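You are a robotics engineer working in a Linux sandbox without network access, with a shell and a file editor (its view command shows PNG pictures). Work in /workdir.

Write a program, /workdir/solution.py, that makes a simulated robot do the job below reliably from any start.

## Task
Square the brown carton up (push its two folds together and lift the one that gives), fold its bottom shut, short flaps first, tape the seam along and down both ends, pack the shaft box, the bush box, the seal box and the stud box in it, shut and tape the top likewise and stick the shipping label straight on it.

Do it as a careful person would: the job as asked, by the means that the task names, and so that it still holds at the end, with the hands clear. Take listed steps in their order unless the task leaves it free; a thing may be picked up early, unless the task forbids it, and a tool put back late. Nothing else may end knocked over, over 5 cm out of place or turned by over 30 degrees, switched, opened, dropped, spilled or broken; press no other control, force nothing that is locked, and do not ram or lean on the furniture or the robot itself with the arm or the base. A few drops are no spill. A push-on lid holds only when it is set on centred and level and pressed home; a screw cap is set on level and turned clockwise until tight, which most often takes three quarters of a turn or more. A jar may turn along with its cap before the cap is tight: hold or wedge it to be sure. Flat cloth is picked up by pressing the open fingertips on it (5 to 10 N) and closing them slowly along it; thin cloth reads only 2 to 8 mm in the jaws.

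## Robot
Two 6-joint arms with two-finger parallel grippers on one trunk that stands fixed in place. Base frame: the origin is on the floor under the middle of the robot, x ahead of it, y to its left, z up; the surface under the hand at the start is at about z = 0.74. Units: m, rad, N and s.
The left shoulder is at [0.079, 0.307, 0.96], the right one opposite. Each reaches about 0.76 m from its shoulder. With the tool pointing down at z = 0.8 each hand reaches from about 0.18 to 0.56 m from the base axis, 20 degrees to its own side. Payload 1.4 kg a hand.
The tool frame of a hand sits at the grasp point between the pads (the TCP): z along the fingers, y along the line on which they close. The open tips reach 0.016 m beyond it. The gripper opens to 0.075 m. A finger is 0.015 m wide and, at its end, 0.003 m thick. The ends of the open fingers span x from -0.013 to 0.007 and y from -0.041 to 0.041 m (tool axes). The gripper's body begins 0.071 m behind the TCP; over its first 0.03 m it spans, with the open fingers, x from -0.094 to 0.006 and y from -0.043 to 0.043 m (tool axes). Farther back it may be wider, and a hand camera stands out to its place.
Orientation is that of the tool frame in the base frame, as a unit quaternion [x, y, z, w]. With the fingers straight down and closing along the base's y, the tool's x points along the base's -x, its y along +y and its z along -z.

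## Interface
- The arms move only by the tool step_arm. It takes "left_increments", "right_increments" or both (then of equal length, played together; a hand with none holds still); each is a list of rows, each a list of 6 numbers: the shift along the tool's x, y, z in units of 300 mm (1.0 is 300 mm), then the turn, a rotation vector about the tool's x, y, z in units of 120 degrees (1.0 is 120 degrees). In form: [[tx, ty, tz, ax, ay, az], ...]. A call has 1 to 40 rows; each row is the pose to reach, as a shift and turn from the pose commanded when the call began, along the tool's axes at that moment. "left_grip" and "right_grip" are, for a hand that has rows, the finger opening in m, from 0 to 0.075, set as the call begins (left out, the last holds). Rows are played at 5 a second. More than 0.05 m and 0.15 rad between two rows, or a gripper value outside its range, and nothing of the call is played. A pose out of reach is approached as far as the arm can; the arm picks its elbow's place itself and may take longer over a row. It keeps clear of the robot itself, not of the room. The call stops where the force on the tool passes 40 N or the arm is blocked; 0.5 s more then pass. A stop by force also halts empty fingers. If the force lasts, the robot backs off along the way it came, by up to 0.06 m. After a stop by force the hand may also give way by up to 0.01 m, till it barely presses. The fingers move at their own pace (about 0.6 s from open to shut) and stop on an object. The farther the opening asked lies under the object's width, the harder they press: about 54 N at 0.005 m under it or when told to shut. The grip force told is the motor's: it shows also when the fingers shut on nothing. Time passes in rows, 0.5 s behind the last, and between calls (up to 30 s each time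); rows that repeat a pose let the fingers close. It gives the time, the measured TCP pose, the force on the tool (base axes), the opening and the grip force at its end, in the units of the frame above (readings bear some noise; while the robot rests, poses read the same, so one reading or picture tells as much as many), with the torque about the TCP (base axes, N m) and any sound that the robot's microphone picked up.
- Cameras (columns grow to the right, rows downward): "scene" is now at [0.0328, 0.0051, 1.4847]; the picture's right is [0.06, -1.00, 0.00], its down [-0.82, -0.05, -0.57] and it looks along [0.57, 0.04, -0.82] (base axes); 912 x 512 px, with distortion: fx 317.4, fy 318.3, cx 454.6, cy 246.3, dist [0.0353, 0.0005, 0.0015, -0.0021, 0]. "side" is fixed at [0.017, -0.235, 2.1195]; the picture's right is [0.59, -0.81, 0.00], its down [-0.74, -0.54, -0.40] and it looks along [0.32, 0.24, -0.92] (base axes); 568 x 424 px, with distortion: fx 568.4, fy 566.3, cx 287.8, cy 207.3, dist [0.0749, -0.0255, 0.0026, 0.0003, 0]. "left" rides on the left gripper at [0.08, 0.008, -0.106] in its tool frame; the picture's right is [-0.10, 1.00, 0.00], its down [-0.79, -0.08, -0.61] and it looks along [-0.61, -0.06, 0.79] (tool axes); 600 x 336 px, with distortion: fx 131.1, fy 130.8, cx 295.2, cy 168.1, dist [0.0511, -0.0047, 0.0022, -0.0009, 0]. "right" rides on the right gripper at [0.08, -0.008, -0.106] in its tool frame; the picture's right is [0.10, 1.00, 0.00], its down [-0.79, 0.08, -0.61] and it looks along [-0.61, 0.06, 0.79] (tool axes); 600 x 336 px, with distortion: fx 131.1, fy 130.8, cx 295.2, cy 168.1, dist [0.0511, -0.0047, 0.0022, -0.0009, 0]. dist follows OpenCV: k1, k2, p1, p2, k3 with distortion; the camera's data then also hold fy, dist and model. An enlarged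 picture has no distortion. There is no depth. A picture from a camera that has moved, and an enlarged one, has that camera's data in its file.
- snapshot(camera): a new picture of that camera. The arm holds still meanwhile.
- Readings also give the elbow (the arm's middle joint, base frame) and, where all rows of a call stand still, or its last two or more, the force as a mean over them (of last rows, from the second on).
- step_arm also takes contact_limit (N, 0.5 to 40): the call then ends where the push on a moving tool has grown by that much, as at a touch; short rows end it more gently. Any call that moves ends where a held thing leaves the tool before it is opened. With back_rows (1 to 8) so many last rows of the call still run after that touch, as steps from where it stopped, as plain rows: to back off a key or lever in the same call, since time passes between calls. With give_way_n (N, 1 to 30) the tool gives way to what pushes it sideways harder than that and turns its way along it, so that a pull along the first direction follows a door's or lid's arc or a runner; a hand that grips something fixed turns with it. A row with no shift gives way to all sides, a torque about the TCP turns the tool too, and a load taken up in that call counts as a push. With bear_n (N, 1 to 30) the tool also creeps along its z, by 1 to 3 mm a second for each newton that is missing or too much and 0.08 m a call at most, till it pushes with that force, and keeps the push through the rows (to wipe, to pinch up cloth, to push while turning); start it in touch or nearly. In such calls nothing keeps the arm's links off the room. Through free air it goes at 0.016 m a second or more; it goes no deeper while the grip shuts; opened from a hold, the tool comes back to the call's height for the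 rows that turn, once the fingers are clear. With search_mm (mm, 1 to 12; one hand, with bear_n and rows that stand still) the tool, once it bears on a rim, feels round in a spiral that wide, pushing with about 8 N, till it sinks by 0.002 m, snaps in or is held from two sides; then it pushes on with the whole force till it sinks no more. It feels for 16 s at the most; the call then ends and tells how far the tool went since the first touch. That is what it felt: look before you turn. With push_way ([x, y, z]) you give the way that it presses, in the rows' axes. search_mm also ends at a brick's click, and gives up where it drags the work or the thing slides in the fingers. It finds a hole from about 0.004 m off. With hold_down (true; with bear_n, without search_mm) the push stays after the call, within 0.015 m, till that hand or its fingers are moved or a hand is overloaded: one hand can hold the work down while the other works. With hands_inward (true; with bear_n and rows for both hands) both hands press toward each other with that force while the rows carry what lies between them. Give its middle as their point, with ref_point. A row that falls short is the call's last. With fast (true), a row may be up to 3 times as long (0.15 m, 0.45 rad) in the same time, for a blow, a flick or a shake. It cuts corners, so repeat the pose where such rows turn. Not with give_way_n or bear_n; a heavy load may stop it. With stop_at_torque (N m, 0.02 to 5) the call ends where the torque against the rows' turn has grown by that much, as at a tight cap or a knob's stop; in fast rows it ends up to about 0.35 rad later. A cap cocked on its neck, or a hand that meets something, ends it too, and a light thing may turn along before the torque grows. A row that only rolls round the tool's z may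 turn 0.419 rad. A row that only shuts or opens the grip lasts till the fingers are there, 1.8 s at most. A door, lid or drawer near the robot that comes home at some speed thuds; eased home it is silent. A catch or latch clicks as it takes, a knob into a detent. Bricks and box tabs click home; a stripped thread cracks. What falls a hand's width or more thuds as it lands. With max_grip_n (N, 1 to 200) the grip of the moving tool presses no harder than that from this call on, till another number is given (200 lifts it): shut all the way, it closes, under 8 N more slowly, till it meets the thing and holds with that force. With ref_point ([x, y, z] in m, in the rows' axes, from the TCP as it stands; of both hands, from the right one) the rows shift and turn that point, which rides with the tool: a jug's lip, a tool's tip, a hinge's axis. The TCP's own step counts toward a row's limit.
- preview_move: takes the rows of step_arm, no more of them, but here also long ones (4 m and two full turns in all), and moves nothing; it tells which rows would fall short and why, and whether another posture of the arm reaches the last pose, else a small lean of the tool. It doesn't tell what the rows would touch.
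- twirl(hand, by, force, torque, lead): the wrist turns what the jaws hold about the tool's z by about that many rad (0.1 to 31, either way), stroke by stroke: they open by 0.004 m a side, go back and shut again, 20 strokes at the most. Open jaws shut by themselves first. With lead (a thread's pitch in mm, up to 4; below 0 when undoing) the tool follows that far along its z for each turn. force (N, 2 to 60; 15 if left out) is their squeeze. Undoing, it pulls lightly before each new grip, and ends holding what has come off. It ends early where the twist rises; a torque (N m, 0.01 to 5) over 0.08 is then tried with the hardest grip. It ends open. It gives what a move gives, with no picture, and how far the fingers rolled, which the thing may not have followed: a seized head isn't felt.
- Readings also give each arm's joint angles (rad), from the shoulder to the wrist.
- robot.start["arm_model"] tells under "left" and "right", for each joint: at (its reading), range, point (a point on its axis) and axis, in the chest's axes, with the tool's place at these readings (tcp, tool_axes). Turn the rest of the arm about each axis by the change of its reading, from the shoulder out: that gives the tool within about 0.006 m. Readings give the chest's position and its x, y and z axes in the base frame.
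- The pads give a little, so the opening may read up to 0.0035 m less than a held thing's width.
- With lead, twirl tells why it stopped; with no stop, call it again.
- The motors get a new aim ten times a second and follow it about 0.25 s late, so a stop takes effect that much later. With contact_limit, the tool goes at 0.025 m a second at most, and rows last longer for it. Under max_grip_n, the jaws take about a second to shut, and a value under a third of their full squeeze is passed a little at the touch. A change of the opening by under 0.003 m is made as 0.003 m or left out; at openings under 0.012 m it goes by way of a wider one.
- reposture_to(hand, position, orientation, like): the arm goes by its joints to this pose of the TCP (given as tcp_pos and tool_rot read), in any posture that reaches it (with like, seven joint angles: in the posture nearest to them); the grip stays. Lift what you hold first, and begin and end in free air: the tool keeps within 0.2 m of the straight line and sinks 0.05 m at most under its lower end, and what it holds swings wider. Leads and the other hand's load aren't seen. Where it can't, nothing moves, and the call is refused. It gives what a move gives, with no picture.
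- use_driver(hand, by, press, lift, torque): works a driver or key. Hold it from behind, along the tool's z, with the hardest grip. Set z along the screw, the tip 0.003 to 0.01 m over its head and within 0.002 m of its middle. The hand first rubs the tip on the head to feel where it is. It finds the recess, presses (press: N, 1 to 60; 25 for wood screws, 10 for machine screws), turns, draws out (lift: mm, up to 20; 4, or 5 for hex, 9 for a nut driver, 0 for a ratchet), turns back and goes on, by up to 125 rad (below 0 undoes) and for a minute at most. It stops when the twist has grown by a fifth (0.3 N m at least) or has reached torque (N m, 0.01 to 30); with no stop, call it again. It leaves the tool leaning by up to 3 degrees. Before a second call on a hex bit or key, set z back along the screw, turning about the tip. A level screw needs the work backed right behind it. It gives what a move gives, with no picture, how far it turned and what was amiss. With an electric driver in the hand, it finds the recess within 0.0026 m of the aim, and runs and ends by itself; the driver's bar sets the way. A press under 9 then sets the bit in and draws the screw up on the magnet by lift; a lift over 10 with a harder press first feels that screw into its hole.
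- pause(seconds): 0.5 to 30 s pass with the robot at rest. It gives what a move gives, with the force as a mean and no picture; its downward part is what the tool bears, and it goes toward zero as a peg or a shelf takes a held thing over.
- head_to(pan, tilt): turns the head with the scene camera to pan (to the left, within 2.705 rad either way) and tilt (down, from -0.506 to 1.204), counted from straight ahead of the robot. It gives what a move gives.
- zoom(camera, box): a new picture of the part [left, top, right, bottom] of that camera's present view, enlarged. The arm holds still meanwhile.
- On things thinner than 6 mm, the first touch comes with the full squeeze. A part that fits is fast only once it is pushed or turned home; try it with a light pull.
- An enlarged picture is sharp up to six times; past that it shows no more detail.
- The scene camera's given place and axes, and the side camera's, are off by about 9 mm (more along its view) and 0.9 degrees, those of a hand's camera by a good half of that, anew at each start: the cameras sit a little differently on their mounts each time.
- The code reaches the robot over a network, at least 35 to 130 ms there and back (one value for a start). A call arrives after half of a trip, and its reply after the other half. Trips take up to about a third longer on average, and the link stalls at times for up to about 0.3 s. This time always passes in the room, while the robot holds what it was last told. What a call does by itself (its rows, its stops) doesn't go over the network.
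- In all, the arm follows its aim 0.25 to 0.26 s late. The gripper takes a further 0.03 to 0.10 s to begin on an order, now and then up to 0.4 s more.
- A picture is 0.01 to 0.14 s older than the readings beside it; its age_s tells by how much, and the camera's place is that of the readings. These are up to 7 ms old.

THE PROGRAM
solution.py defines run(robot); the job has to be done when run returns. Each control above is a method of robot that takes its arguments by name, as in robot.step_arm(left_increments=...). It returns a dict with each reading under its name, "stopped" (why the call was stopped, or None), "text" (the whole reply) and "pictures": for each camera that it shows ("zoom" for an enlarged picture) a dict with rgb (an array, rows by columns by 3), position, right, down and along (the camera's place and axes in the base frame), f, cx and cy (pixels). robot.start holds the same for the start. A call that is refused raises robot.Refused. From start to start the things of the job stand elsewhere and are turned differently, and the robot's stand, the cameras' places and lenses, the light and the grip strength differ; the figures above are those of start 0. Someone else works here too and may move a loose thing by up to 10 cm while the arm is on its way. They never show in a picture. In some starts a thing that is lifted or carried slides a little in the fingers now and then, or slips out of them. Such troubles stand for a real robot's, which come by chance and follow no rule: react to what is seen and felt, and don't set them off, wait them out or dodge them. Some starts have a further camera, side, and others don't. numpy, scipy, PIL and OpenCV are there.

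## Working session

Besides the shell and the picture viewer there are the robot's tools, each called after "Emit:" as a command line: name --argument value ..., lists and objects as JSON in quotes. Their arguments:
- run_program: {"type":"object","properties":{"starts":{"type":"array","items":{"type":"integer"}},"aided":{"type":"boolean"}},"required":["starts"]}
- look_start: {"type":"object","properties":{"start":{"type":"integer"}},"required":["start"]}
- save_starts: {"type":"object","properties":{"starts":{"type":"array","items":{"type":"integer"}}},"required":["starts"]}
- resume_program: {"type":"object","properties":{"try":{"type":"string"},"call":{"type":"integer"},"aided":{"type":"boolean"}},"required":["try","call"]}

Start 0 reads:
time: 0.0
left_tcp_pos: [0.2748, 0.4044, 1.0016]
left_tool_rot: [-0.002, 1.0, 0.001, 0.0]
left_ft_force: [0.4, 0.5, 0.3]
left_ft_torque: [-0.03, -0.01, 0.0]
left_opening: 0.075
left_gripper_force: 0.0
left_joint angles: [-0.384, 0.026, 0.0, 1.712, 1.4, 1.573, -0.38]
left_elbow: [0.0851, 0.3102, 1.224]
right_tcp_pos: [0.2734, 0.0221, 0.9641]
right_tool_rot: [-0.002, 1.0, 0.001, 0.004]
right_ft_force: [-0.9, -0.3, -0.2]
right_ft_torque: [-0.01, -0.01, -0.02]
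right_opening: 0.075
right_gripper_force: 0.1
right_joint angles: [0.899, 0.557, 0.0, 1.173, 1.405, 1.576, 0.895]
right_elbow: [0.159, -0.1751, 1.184]
chest position: [0.0, -0.0, 0.96]
chest axes: [[1.0, 0.0, 0.0], [0.0, 1.0, 0.0], [0.0, 0.0, 1.0]]
head pan, tilt: [0.065, 0.967]
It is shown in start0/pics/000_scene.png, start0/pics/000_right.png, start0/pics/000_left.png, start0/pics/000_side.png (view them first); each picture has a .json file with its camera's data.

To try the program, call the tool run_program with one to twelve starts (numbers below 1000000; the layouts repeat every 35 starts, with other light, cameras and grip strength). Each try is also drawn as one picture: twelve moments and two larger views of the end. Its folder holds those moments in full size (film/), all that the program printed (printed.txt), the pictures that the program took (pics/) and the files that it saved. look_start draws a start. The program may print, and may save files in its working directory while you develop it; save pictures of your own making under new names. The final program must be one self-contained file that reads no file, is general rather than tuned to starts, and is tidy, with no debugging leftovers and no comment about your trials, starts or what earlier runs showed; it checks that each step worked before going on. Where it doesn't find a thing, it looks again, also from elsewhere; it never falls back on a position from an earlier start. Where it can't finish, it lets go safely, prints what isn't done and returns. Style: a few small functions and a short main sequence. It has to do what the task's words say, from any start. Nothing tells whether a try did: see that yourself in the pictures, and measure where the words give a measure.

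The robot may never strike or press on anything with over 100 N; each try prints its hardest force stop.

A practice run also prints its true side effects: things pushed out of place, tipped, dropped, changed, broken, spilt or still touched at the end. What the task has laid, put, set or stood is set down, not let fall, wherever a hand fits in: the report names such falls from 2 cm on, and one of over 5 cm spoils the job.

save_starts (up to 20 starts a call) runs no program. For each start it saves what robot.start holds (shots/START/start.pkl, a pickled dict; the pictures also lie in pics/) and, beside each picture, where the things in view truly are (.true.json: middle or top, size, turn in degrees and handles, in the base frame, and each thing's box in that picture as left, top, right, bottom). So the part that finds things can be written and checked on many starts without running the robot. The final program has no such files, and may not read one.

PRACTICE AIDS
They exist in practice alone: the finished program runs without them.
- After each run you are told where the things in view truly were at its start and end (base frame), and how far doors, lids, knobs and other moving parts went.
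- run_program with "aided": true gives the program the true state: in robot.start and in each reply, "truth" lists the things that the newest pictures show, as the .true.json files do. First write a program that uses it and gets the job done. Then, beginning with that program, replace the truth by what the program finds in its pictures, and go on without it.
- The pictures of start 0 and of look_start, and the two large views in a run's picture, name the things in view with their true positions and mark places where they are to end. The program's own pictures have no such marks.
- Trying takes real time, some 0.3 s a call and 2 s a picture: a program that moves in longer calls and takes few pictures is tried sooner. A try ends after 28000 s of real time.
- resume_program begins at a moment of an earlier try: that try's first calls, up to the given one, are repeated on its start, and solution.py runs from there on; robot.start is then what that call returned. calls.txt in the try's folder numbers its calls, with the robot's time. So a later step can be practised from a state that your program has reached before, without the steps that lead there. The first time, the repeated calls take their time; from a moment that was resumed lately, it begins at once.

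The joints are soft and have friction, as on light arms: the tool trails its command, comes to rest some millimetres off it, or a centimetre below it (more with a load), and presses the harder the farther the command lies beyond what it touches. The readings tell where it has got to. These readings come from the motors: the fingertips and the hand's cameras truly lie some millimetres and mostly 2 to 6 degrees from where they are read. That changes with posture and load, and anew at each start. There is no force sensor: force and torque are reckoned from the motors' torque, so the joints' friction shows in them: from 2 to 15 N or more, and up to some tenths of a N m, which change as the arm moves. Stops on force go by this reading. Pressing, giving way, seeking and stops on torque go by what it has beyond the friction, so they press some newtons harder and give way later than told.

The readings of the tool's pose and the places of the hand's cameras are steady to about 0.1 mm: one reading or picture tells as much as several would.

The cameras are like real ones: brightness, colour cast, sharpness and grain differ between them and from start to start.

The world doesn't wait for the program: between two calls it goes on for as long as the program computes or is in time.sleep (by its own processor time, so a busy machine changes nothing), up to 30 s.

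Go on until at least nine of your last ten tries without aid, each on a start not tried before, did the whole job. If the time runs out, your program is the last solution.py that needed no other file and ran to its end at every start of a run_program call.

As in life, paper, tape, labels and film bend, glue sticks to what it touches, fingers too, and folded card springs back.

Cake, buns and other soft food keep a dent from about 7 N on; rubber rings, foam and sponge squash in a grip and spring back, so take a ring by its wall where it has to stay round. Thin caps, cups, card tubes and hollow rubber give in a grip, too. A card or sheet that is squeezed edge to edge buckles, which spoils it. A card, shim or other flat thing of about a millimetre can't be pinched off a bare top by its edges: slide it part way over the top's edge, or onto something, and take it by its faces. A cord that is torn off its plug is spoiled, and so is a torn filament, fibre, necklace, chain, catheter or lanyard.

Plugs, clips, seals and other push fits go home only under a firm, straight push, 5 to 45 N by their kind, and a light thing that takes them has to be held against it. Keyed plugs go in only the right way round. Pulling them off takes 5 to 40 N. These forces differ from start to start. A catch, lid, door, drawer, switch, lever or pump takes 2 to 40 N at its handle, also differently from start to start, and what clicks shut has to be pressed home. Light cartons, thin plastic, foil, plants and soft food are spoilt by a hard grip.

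```bash
cd /workdir; ls -laR . | head -50; nproc; free -g; python3 -c "import numpy, scipy, cv2, PIL; print(numpy.__version__, scipy.__version__, cv2.__version__, PIL.__version__)"; python3 --version
```

```text
.:
total 16
drwxr-xr-x  4 agent agent 4096 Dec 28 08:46 .
drwxr-xr-x 22 root  root  4096 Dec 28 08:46 ..
drwxr-xr-x  2 agent agent 4096 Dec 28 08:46 pics
drwxr-xr-x  3 agent agent 4096 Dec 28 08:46 start0

./pics:
total 8
drwxr-xr-x 2 agent agent 4096 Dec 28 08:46 .
drwxr-xr-x 4 agent agent 4096 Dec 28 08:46 ..

./start0:
total 12
drwxr-xr-x 3 agent agent 4096 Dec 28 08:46 .
drwxr-xr-x 4 agent agent 4096 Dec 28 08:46 ..
drwxr-xr-x 2 agent agent 4096 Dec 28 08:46 pics

./start0/pics:
total 1448
drwxr-xr-x 2 agent agent   4096 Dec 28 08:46 .
drwxr-xr-x 3 agent agent   4096 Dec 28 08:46 ..
-rw-r--r-- 1 agent agent    278 Jan  1  1970 000_left.json
-rw-r--r-- 1 agent agent 253361 Jan  1  1970 000_left.png
-rw-r--r-- 1 agent agent    276 Jan  1  1970 000_right.json
-rw-r--r-- 1 agent agent 259997 Jan  1  1970 000_right.png
-rw-r--r-- 1 agent agent    275 Jan  1  1970 000_scene.json
-rw-r--r-- 1 agent agent 597117 Jan  1  1970 000_scene.png
-rw-r--r-- 1 agent agent    273 Jan  1  1970 000_side.json
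-rw-r--r-- 1 agent agent 340433 Jan  1  1970 000_side.png
2
               total        used        free      shared  buff/cache   available
Mem:               3           0           3           0           0           3
Swap:              0           0           0
2.3.5 1.16.1 4.12.0 12.3.0
Python 3.13.15
```

View /workdir/start0/pics/000_scene.png

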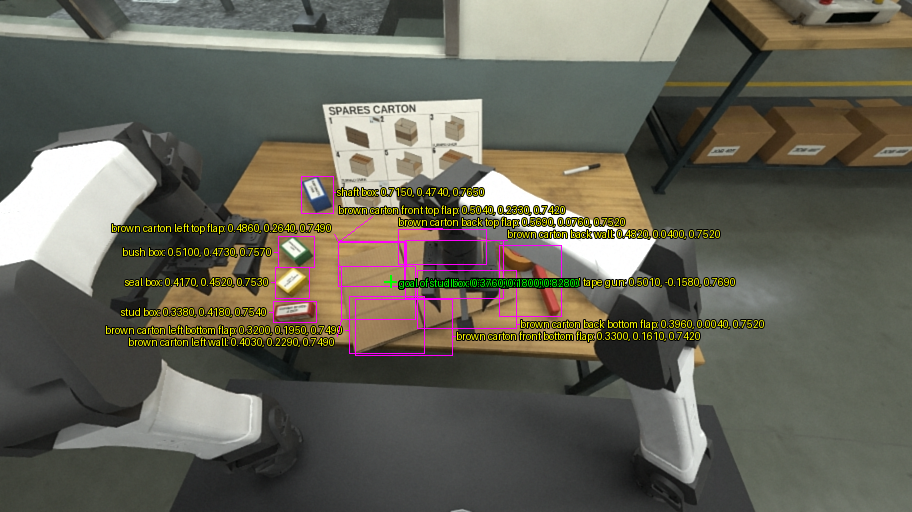

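View /workdir/start0/pics/000_side.png

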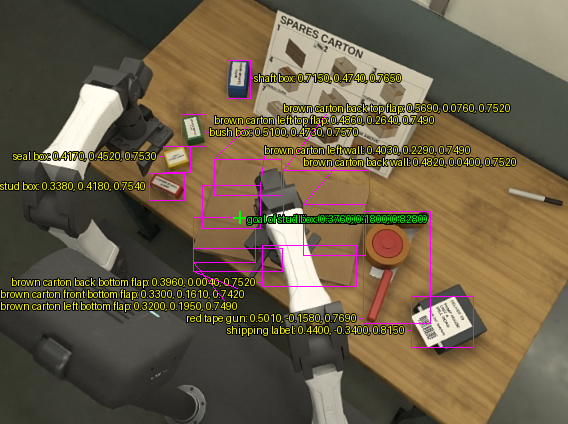

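View /workdir/start0/pics/000_left.png

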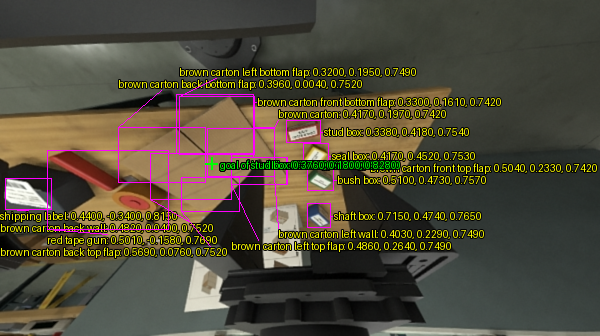

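View /workdir/start0/pics/000_right.png

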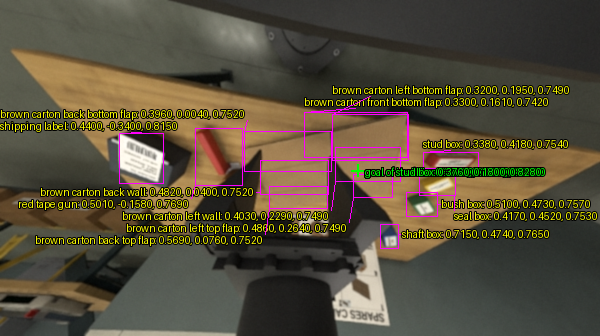

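Emit:
save_starts --starts '[0,1,2,3,4,5,6,7,8,9,10,11,12,13,14,15,16,17,18,19]'

```text
shots/0: start.pkl, pics/000_scene.true.json, pics/000_right.true.json, pics/000_left.true.json, pics/000_side.true.json
shots/1: start.pkl, pics/000_scene.true.json, pics/000_right.true.json, pics/000_left.true.json, pics/000_side.true.json
shots/2: start.pkl, pics/000_scene.true.json, pics/000_right.true.json, pics/000_left.true.json, pics/000_side.true.json
shots/3: start.pkl, pics/000_scene.true.json, pics/000_right.true.json, pics/000_left.true.json, pics/000_side.true.json
shots/4: start.pkl, pics/000_scene.true.json, pics/000_right.true.json, pics/000_left.true.json, pics/000_side.true.json
shots/5: start.pkl, pics/000_scene.true.json, pics/000_right.true.json, pics/000_left.true.json, pics/000_side.true.json
shots/6: start.pkl, pics/000_scene.true.json, pics/000_right.true.json, pics/000_left.true.json, pics/000_side.true.json
shots/7: start.pkl, pics/000_scene.true.json, pics/000_right.true.json, pics/000_left.true.json, pics/000_side.true.json
shots/8: start.pkl, pics/000_scene.true.json, pics/000_right.true.json, pics/000_left.true.json, pics/000_side.true.json
shots/9: start.pkl, pics/000_scene.true.json, pics/000_right.true.json, pics/000_left.true.json, pics/000_side.true.json
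shots/10: start.pkl, pics/000_scene.true.json, pics/000_right.true.json, pics/000_left.true.json, pics/000_side.true.json
shots/11: start.pkl, pics/000_scene.true.json, pics/000_right.true.json, pics/000_left.true.json, pics/000_side.true.json
shots/12: start.pkl, pics/000_scene.true.json, pics/000_right.true.json, pics/000_left.true.json, pics/000_side.true.json
shots/13: start.pkl, pics/000_scene.true.json, pics/000_right.true.json, pics/000_left.true.json, pics/000_side.true.json
shots/14: start.pkl, pics/000_scene.true.json, pics/000_right.true.json, pics/000_left.true.json, pics/000_side.true.json
shots/15: start.pkl, pics/000_scene.true.json, pics/000_right.true.json, pics/000_left.true.json, pics/000_side.true.json
shots/16: start.pkl, pics/000_scene.true.json, pics/000_right.true.json, pics/000_left.true.json, pics/000_side.true.json
shots/17: start.pkl, pics/000_scene.true.json, pics/000_right.true.json, pics/000_left.true.json, pics/000_side.true.json
shots/18: start.pkl, pics/000_scene.true.json, pics/000_right.true.json, pics/000_left.true.json, pics/000_side.true.json
shots/19: start.pkl, pics/000_scene.true.json, pics/000_right.true.json, pics/000_left.true.json, pics/000_side.true.json
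```

```bash
cd /workdir; cat start0/pics/*.json; ls -R shots | head -40
```

```text
{"position": [0.1946, 0.4112, 1.1074], "right": [0.0943, 0.9955, 0.0015], "down": [0.7869, -0.0756, 0.6125], "along": [0.6098, -0.0566, -0.7905], "f": 131.1, "cx": 295.2, "cy": 168.1, "fy": 130.8, "dist": [0.0511, -0.0047, 0.0022, -0.0009, 0], "model": "radial", "age_s": 0.028}{"position": [0.1936, 0.014, 1.0694], "right": [-0.1009, 0.9949, 0.0005], "down": [0.7816, 0.0789, 0.6187], "along": [0.6155, 0.0628, -0.7856], "f": 131.1, "cx": 295.2, "cy": 168.1, "fy": 130.8, "dist": [0.0511, -0.0047, 0.0022, -0.0009, 0], "model": "radial", "age_s": 0.022}{"position": [0.0328, 0.0051, 1.4847], "right": [0.0644, -0.9979, 0.0], "down": [-0.8211, -0.053, -0.5682], "along": [0.5671, 0.0366, -0.8229], "f": 317.4, "cx": 454.6, "cy": 246.3, "fy": 318.3, "dist": [0.0353, 0.0005, 0.0015, -0.0021, 0], "model": "radial", "age_s": 0.037}{"position": [0.017, -0.235, 2.1195], "right": [0.591, -0.8067, 0.0], "down": [-0.7398, -0.542, -0.3987], "along": [0.3216, 0.2356, -0.9171], "f": 568.4, "cx": 287.8, "cy": 207.3, "fy": 566.3, "dist": [0.0749, -0.0255, 0.0026, 0.0003, 0], "model": "radial", "age_s": 0.073}shots:
0
1
10
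11
12
13
14
15
16
17
18
19
2
3
4
5
6
7
8
9

shots/0:
pics
start.pkl

shots/0/pics:
000_left.json
000_left.png
000_left.true.json
000_right.json
000_right.png
000_right.true.json
000_scene.json
000_scene.png
000_scene.true.json
000_side.json
000_side.png
000_side.true.json
```

Emit:
save_starts --starts '[20,21,22,23,24,25,26,27,28,29,30,31,32,33,34]'

```text
shots/20: start.pkl, pics/000_scene.true.json, pics/000_right.true.json, pics/000_left.true.json, pics/000_side.true.json
shots/21: start.pkl, pics/000_scene.true.json, pics/000_right.true.json, pics/000_left.true.json, pics/000_side.true.json
shots/22: start.pkl, pics/000_scene.true.json, pics/000_right.true.json, pics/000_left.true.json, pics/000_side.true.json
shots/23: start.pkl, pics/000_scene.true.json, pics/000_right.true.json, pics/000_left.true.json, pics/000_side.true.json
shots/24: start.pkl, pics/000_scene.true.json, pics/000_right.true.json, pics/000_left.true.json, pics/000_side.true.json
shots/25: start.pkl, pics/000_scene.true.json, pics/000_right.true.json, pics/000_left.true.json, pics/000_side.true.json
shots/26: start.pkl, pics/000_scene.true.json, pics/000_right.true.json, pics/000_left.true.json, pics/000_side.true.json
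shots/27: start.pkl, pics/000_scene.true.json, pics/000_right.true.json, pics/000_left.true.json, pics/000_side.true.json
shots/28: start.pkl, pics/000_scene.true.json, pics/000_right.true.json, pics/000_left.true.json, pics/000_side.true.json
shots/29: start.pkl, pics/000_scene.true.json, pics/000_right.true.json, pics/000_left.true.json, pics/000_side.true.json
shots/30: start.pkl, pics/000_scene.true.json, pics/000_right.true.json, pics/000_left.true.json, pics/000_side.true.json
shots/31: start.pkl, pics/000_scene.true.json, pics/000_right.true.json, pics/000_left.true.json, pics/000_side.true.json
shots/32: start.pkl, pics/000_scene.true.json, pics/000_right.true.json, pics/000_left.true.json, pics/000_side.true.json
shots/33: start.pkl, pics/000_scene.true.json, pics/000_right.true.json, pics/000_left.true.json, pics/000_side.true.json
shots/34: start.pkl, pics/000_scene.true.json, pics/000_right.true.json, pics/000_left.true.json, pics/000_side.true.json
```

```bash
cd /workdir; python3 -c "
import json,pickle,pprint
d=json.load(open('shots/0/pics/000_side.true.json'))
print(type(d))
for t in (d if isinstance(d,list) else d.items()): print(t)
s=pickle.load(open('shots/0/start.pkl','rb'))
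for k,v in s.items():
    if k=='pictures':
        for c,p in v.items(): print(c,{a:(b if a!='rgb' else b.shape) for a,b in p.items()})
    else: print(k, v)
"
```

```text
<class 'dict'>
('time_s', 0.0)
('things', [{'name': 'brown carton', 'centre': [0.417, 0.197, 0.742], 'size': [0.24, 0.101, 0.004], 'yaw': -67.0, 'tilt': 0, 'foot_top_z': [0.74, 0.743]}, {'name': 'shaft box', 'centre': [0.715, 0.474, 0.765], 'size': [0.096, 0.052, 0.05], 'yaw': -147.0, 'tilt': 0, 'foot_top_z': [0.74, 0.79], 'box': [227, 60, 250, 98]}, {'name': 'brown carton inside', 'top': [0.376, 0.18, 0.828], 'size': [0.228, 0.158], 'yaw': -67.0}, {'name': 'bush box', 'centre': [0.51, 0.473, 0.757], 'size': [0.072, 0.046, 0.034], 'yaw': -128.0, 'tilt': 0, 'foot_top_z': [0.74, 0.774], 'box': [181, 114, 205, 146]}, {'name': 'seal box', 'centre': [0.417, 0.452, 0.753], 'size': [0.056, 0.05, 0.026], 'yaw': 148.0, 'tilt': 0, 'foot_top_z': [0.74, 0.766], 'box': [163, 146, 190, 172]}, {'name': 'stud box', 'centre': [0.338, 0.418, 0.754], 'size': [0.084, 0.032, 0.028], 'yaw': -80.0, 'tilt': 0, 'foot_top_z': [0.74, 0.768], 'box': [149, 173, 184, 200]}, {'name': 'shipping label', 'centre': [0.44, -0.34, 0.815], 'size': [0.076, 0.114, 0.0], 'yaw': -119.0, 'tilt': 0, 'foot_top_z': [0.814, 0.816], 'box': [411, 296, 473, 347]}, {'name': 'brown carton back bottom flap', 'centre': [0.396, 0.004, 0.752], 'handles': [[0.378, -0.045, 0.752]], 'moves': 'turns', 'axis': [0.38, -0.92, 0.0], 'pivot': [0.435, 0.021, 0.752], 'now': 0.0, 'shut_open': [90.0, 0.0], 'box': [262, 245, 356, 286]}, {'name': 'brown carton front bottom flap', 'centre': [0.33, 0.161, 0.742], 'handles': [[0.283, 0.183, 0.742]], 'moves': 'turns', 'axis': [-0.38, 0.92, 0.0], 'pivot': [0.37, 0.177, 0.742], 'now': 0.0, 'shut_open': [90.0, 0.0], 'box': [193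, 248, 282, 271]}, {'name': 'brown carton left bottom flap', 'centre': [0.32, 0.195, 0.749], 'handles': [[0.299, 0.156, 0.75]], 'moves': 'turns', 'axis': [0.38, -0.92, 0.03], 'pivot': [0.36, 0.211, 0.749], 'now': 0.0, 'shut_open': [90.0, 0.0], 'box': [193, 217, 255, 262]}, {'name': 'brown carton back wall', 'centre': [0.482, 0.04, 0.752], 'moves': 'turns', 'axis': [-0.92, -0.38, 0.0], 'pivot': [0.528, -0.071, 0.75], 'now': 178.0, 'shut_open': [90.0, 0.0], 'box': [303, 204, 365, 255]}, {'name': 'brown carton left wall', 'centre': [0.403, 0.229, 0.749], 'moves': 'turns', 'axis': [-0.92, -0.38, 0.0], 'pivot': [0.436, 0.151, 0.75], 'now': 2.0, 'shut_open': [90.0, 0.0], 'box': [202, 185, 260, 228]}, {'name': 'red tape gun', 'centre': [0.501, -0.158, 0.769], 'size': [0.307, 0.125, 0.058], 'yaw': 14.0, 'tilt': 0, 'foot_top_z': [0.74, 0.798], 'handles': [[0.414, -0.197, 0.769]], 'box': [363, 211, 430, 323]}, {'name': 'brown carton left top flap', 'centre': [0.486, 0.264, 0.749], 'handles': [[0.519, 0.277, 0.749]], 'moves': 'turns', 'axis': [-0.38, 0.92, -0.03], 'pivot': [0.447, 0.247, 0.749], 'now': 0.0, 'shut_open': [90.0, 0.0], 'box': [214, 159, 281, 195]}, {'name': 'brown carton back top flap', 'centre': [0.569, 0.076, 0.752], 'handles': [[0.601, 0.089, 0.752]], 'moves': 'turns', 'axis': [-0.38, 0.92, 0.0], 'pivot': [0.529, 0.059, 0.752], 'now': 0.0, 'shut_open': [90.0, 0.0], 'box': [283, 170, 369, 217]}, {'name': 'brown carton front top flap', 'centre': [0.504, 0.233, 0.742], 'handles': [[0.536, 0.246, 0.742]], 'moves': 'turns', 'axis': [0.38, -0.92, 0.0], 'pivot': [0.464, 0.216, 0.742], 'now': 0.0, 'shut_open': [90.0, 0.0]}])
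stopped None
text time: 0.0
left_tcp_pos: [0.2748, 0.4044, 1.0016]
left_tool_rot: [-0.002, 1.0, 0.001, 0.0]
left_ft_force: [0.4, 0.5, 0.3]
left_ft_torque: [-0.03, -0.01, 0.0]
left_opening: 0.075
left_gripper_force: 0.0
left_joint angles: [-0.384, 0.026, 0.0, 1.712, 1.4, 1.573, -0.38]
left_elbow: [0.0851, 0.3102, 1.224]
right_tcp_pos: [0.2734, 0.0221, 0.9641]
right_tool_rot: [-0.002, 1.0, 0.001, 0.004]
right_ft_force: [-0.9, -0.3, -0.2]
right_ft_torque: [-0.01, -0.01, -0.02]
right_opening: 0.075
right_gripper_force: 0.1
right_joint angles: [0.899, 0.557, 0.0, 1.173, 1.405, 1.576, 0.895]
right_elbow: [0.159, -0.1751, 1.184]
chest position: [0.0, -0.0, 0.96]
chest axes: [[1.0, 0.0, 0.0], [0.0, 1.0, 0.0], [0.0, 0.0, 1.0]]
head pan, tilt: [0.065, 0.967]
time 0.0
left_tcp_pos [0.2748, 0.4044, 1.0016]
left_tool_rot [-0.002, 1.0, 0.001, 0.0]
left_ft_force [0.4, 0.5, 0.3]
left_ft_torque [-0.03, -0.01, 0.0]
left_opening 0.075
left_gripper_force 0.0
left_joint angles [-0.384, 0.026, 0.0, 1.712, 1.4, 1.573, -0.38]
left_elbow [0.0851, 0.3102, 1.224]
right_tcp_pos [0.2734, 0.0221, 0.9641]
right_tool_rot [-0.002, 1.0, 0.001, 0.004]
right_ft_force [-0.9, -0.3, -0.2]
right_ft_torque [-0.01, -0.01, -0.02]
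right_opening 0.075
right_gripper_force 0.1
right_joint angles [0.899, 0.557, 0.0, 1.173, 1.405, 1.576, 0.895]
right_elbow [0.159, -0.1751, 1.184]
chest position [0.0, -0.0, 0.96]
chest axes [[1.0, 0.0, 0.0], [0.0, 1.0, 0.0], [0.0, 0.0, 1.0]]
head pan, tilt [0.065, 0.967]
scene {'position': array([0.0328, 0.0051, 1.4847]), 'right': array([ 0.0644, -0.9979,  0.    ]), 'down': array([-0.8211, -0.053 , -0.5682]), 'along': array([ 0.5671,  0.0366, -0.8229]), 'f': 317.4, 'cx': 454.6, 'cy': 246.3, 'fy': 318.3, 'dist': array([ 0.0353,  0.0005,  0.0015, -0.0021,  0.    ]), 'model': 'radial', 'age_s': 0.037, 'rgb': (512, 912, 3)}
right {'position': array([0.1936, 0.014 , 1.0694]), 'right': array([-1.009e-01,  9.949e-01,  5.000e-04]), 'down': array([0.7816, 0.0789, 0.6187]), 'along': array([ 0.6155,  0.0628, -0.7856]), 'f': 131.1, 'cx': 295.2, 'cy': 168.1, 'fy': 130.8, 'dist': array([ 0.0511, -0.0047,  0.0022, -0.0009,  0.    ]), 'model': 'radial', 'age_s': 0.022, 'rgb': (336, 600, 3)}
left {'position': array([0.1946, 0.4112, 1.1074]), 'right': array([0.0943, 0.9955, 0.0015]), 'down': array([ 0.7869, -0.0756,  0.6125]), 'along': array([ 0.6098, -0.0566, -0.7905]), 'f': 131.1, 'cx': 295.2, 'cy': 168.1, 'fy': 130.8, 'dist': array([ 0.0511, -0.0047,  0.0022, -0.0009,  0.    ]), 'model': 'radial', 'age_s': 0.028, 'rgb': (336, 600, 3)}
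side {'position': array([ 0.017 , -0.235 ,  2.1195]), 'right': array([ 0.591 , -0.8067,  0.    ]), 'down': array([-0.7398, -0.542 , -0.3987]), 'along': array([ 0.3216,  0.2356, -0.9171]), 'f': 568.4, 'cx': 287.8, 'cy': 207.3, 'fy': 566.3, 'dist': array([ 0.0749, -0.0255,  0.0026,  0.0003,  0.    ]), 'model': 'radial', 'age_s': 0.073, 'rgb': (424, 568, 3)}
arm_model {'left': {'at': [-0.38362, 0.02688, 0.0, 1.71269, 1.40045, 1.57237, -0.38066], 'range': [[-2.58309, 3.01942], [-1.53589, 2.05949], [0.0, 0.0], [0.03491, 3.05433], [-1.53589, 1.53589], [0.03491, 3.10669], [-2.05949, 2.05949]], 'point': [[0.06, 0.3, -0.0409], [0.0786, 0.3075, 0.0], [0.0786, 0.3075, 0.0], [0.0851, 0.3101, 0.2639], [0.3184, 0.4043, 0.2819], [0.3552, 0.4191, 0.2079], [0.3186, 0.4044, 0.1726]], 'axis': [[0.0, 0.0, -1.0], [-0.3743, 0.9273, 0.0], [0.0, 0.0, 0.0], [-0.3743, 0.9273, 0.0], [-0.3743, 0.9273, 0.0], [0.9273, 0.3743, 0.0015], [-0.0008, -0.002, 1.0]], 'slides': [False, False, False, False, False, False, False], 'tcp': [0.2747, 0.4045, 0.0415], 'tool_axes': [[-1.0, -0.003, -0.0008], [-0.003, 1.0, 0.002], [0.0008, 0.002, -1.0]]}, 'right': {'at': [0.89919, 0.55659, 0.0, 1.17304, 1.40499, 1.57656, 0.8957], 'range': [[-2.58309, 3.01942], [-1.53589, 2.05949], [0.0, 0.0], [0.03491, 3.05433], [-1.53589, 1.53589], [0.03491, 3.10669], [-2.05949, 2.05949]], 'point': [[0.06, -0.3, -0.0409], [0.0724, -0.2843, 0.0], [0.0724, -0.2843, 0.0], [0.1592, -0.1752, 0.2242], [0.3156, 0.0216, 0.2447], [0.3406, 0.0529, 0.1709], [0.3163, 0.0221, 0.1354]], 'axis': [[0.0, 0.0, 1.0], [-0.7828, 0.6223, 0.0], [0.0, 0.0, 0.0], [-0.7828, 0.6223, 0.0], [-0.7828, 0.6223, 0.0], [-0.6223, -0.7828, -0.0069], [0.0088, 0.0019, -1.0]], 'slides': [False, False, False, False, False, False, False], 'tcp': [0.2734, 0.0222, 0.004], 'tool_axes':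 [[-1.0, -0.0035, -0.0088], [-0.0035, 1.0, 0.0018], [0.0088, 0.0019, -1.0]]}}
```

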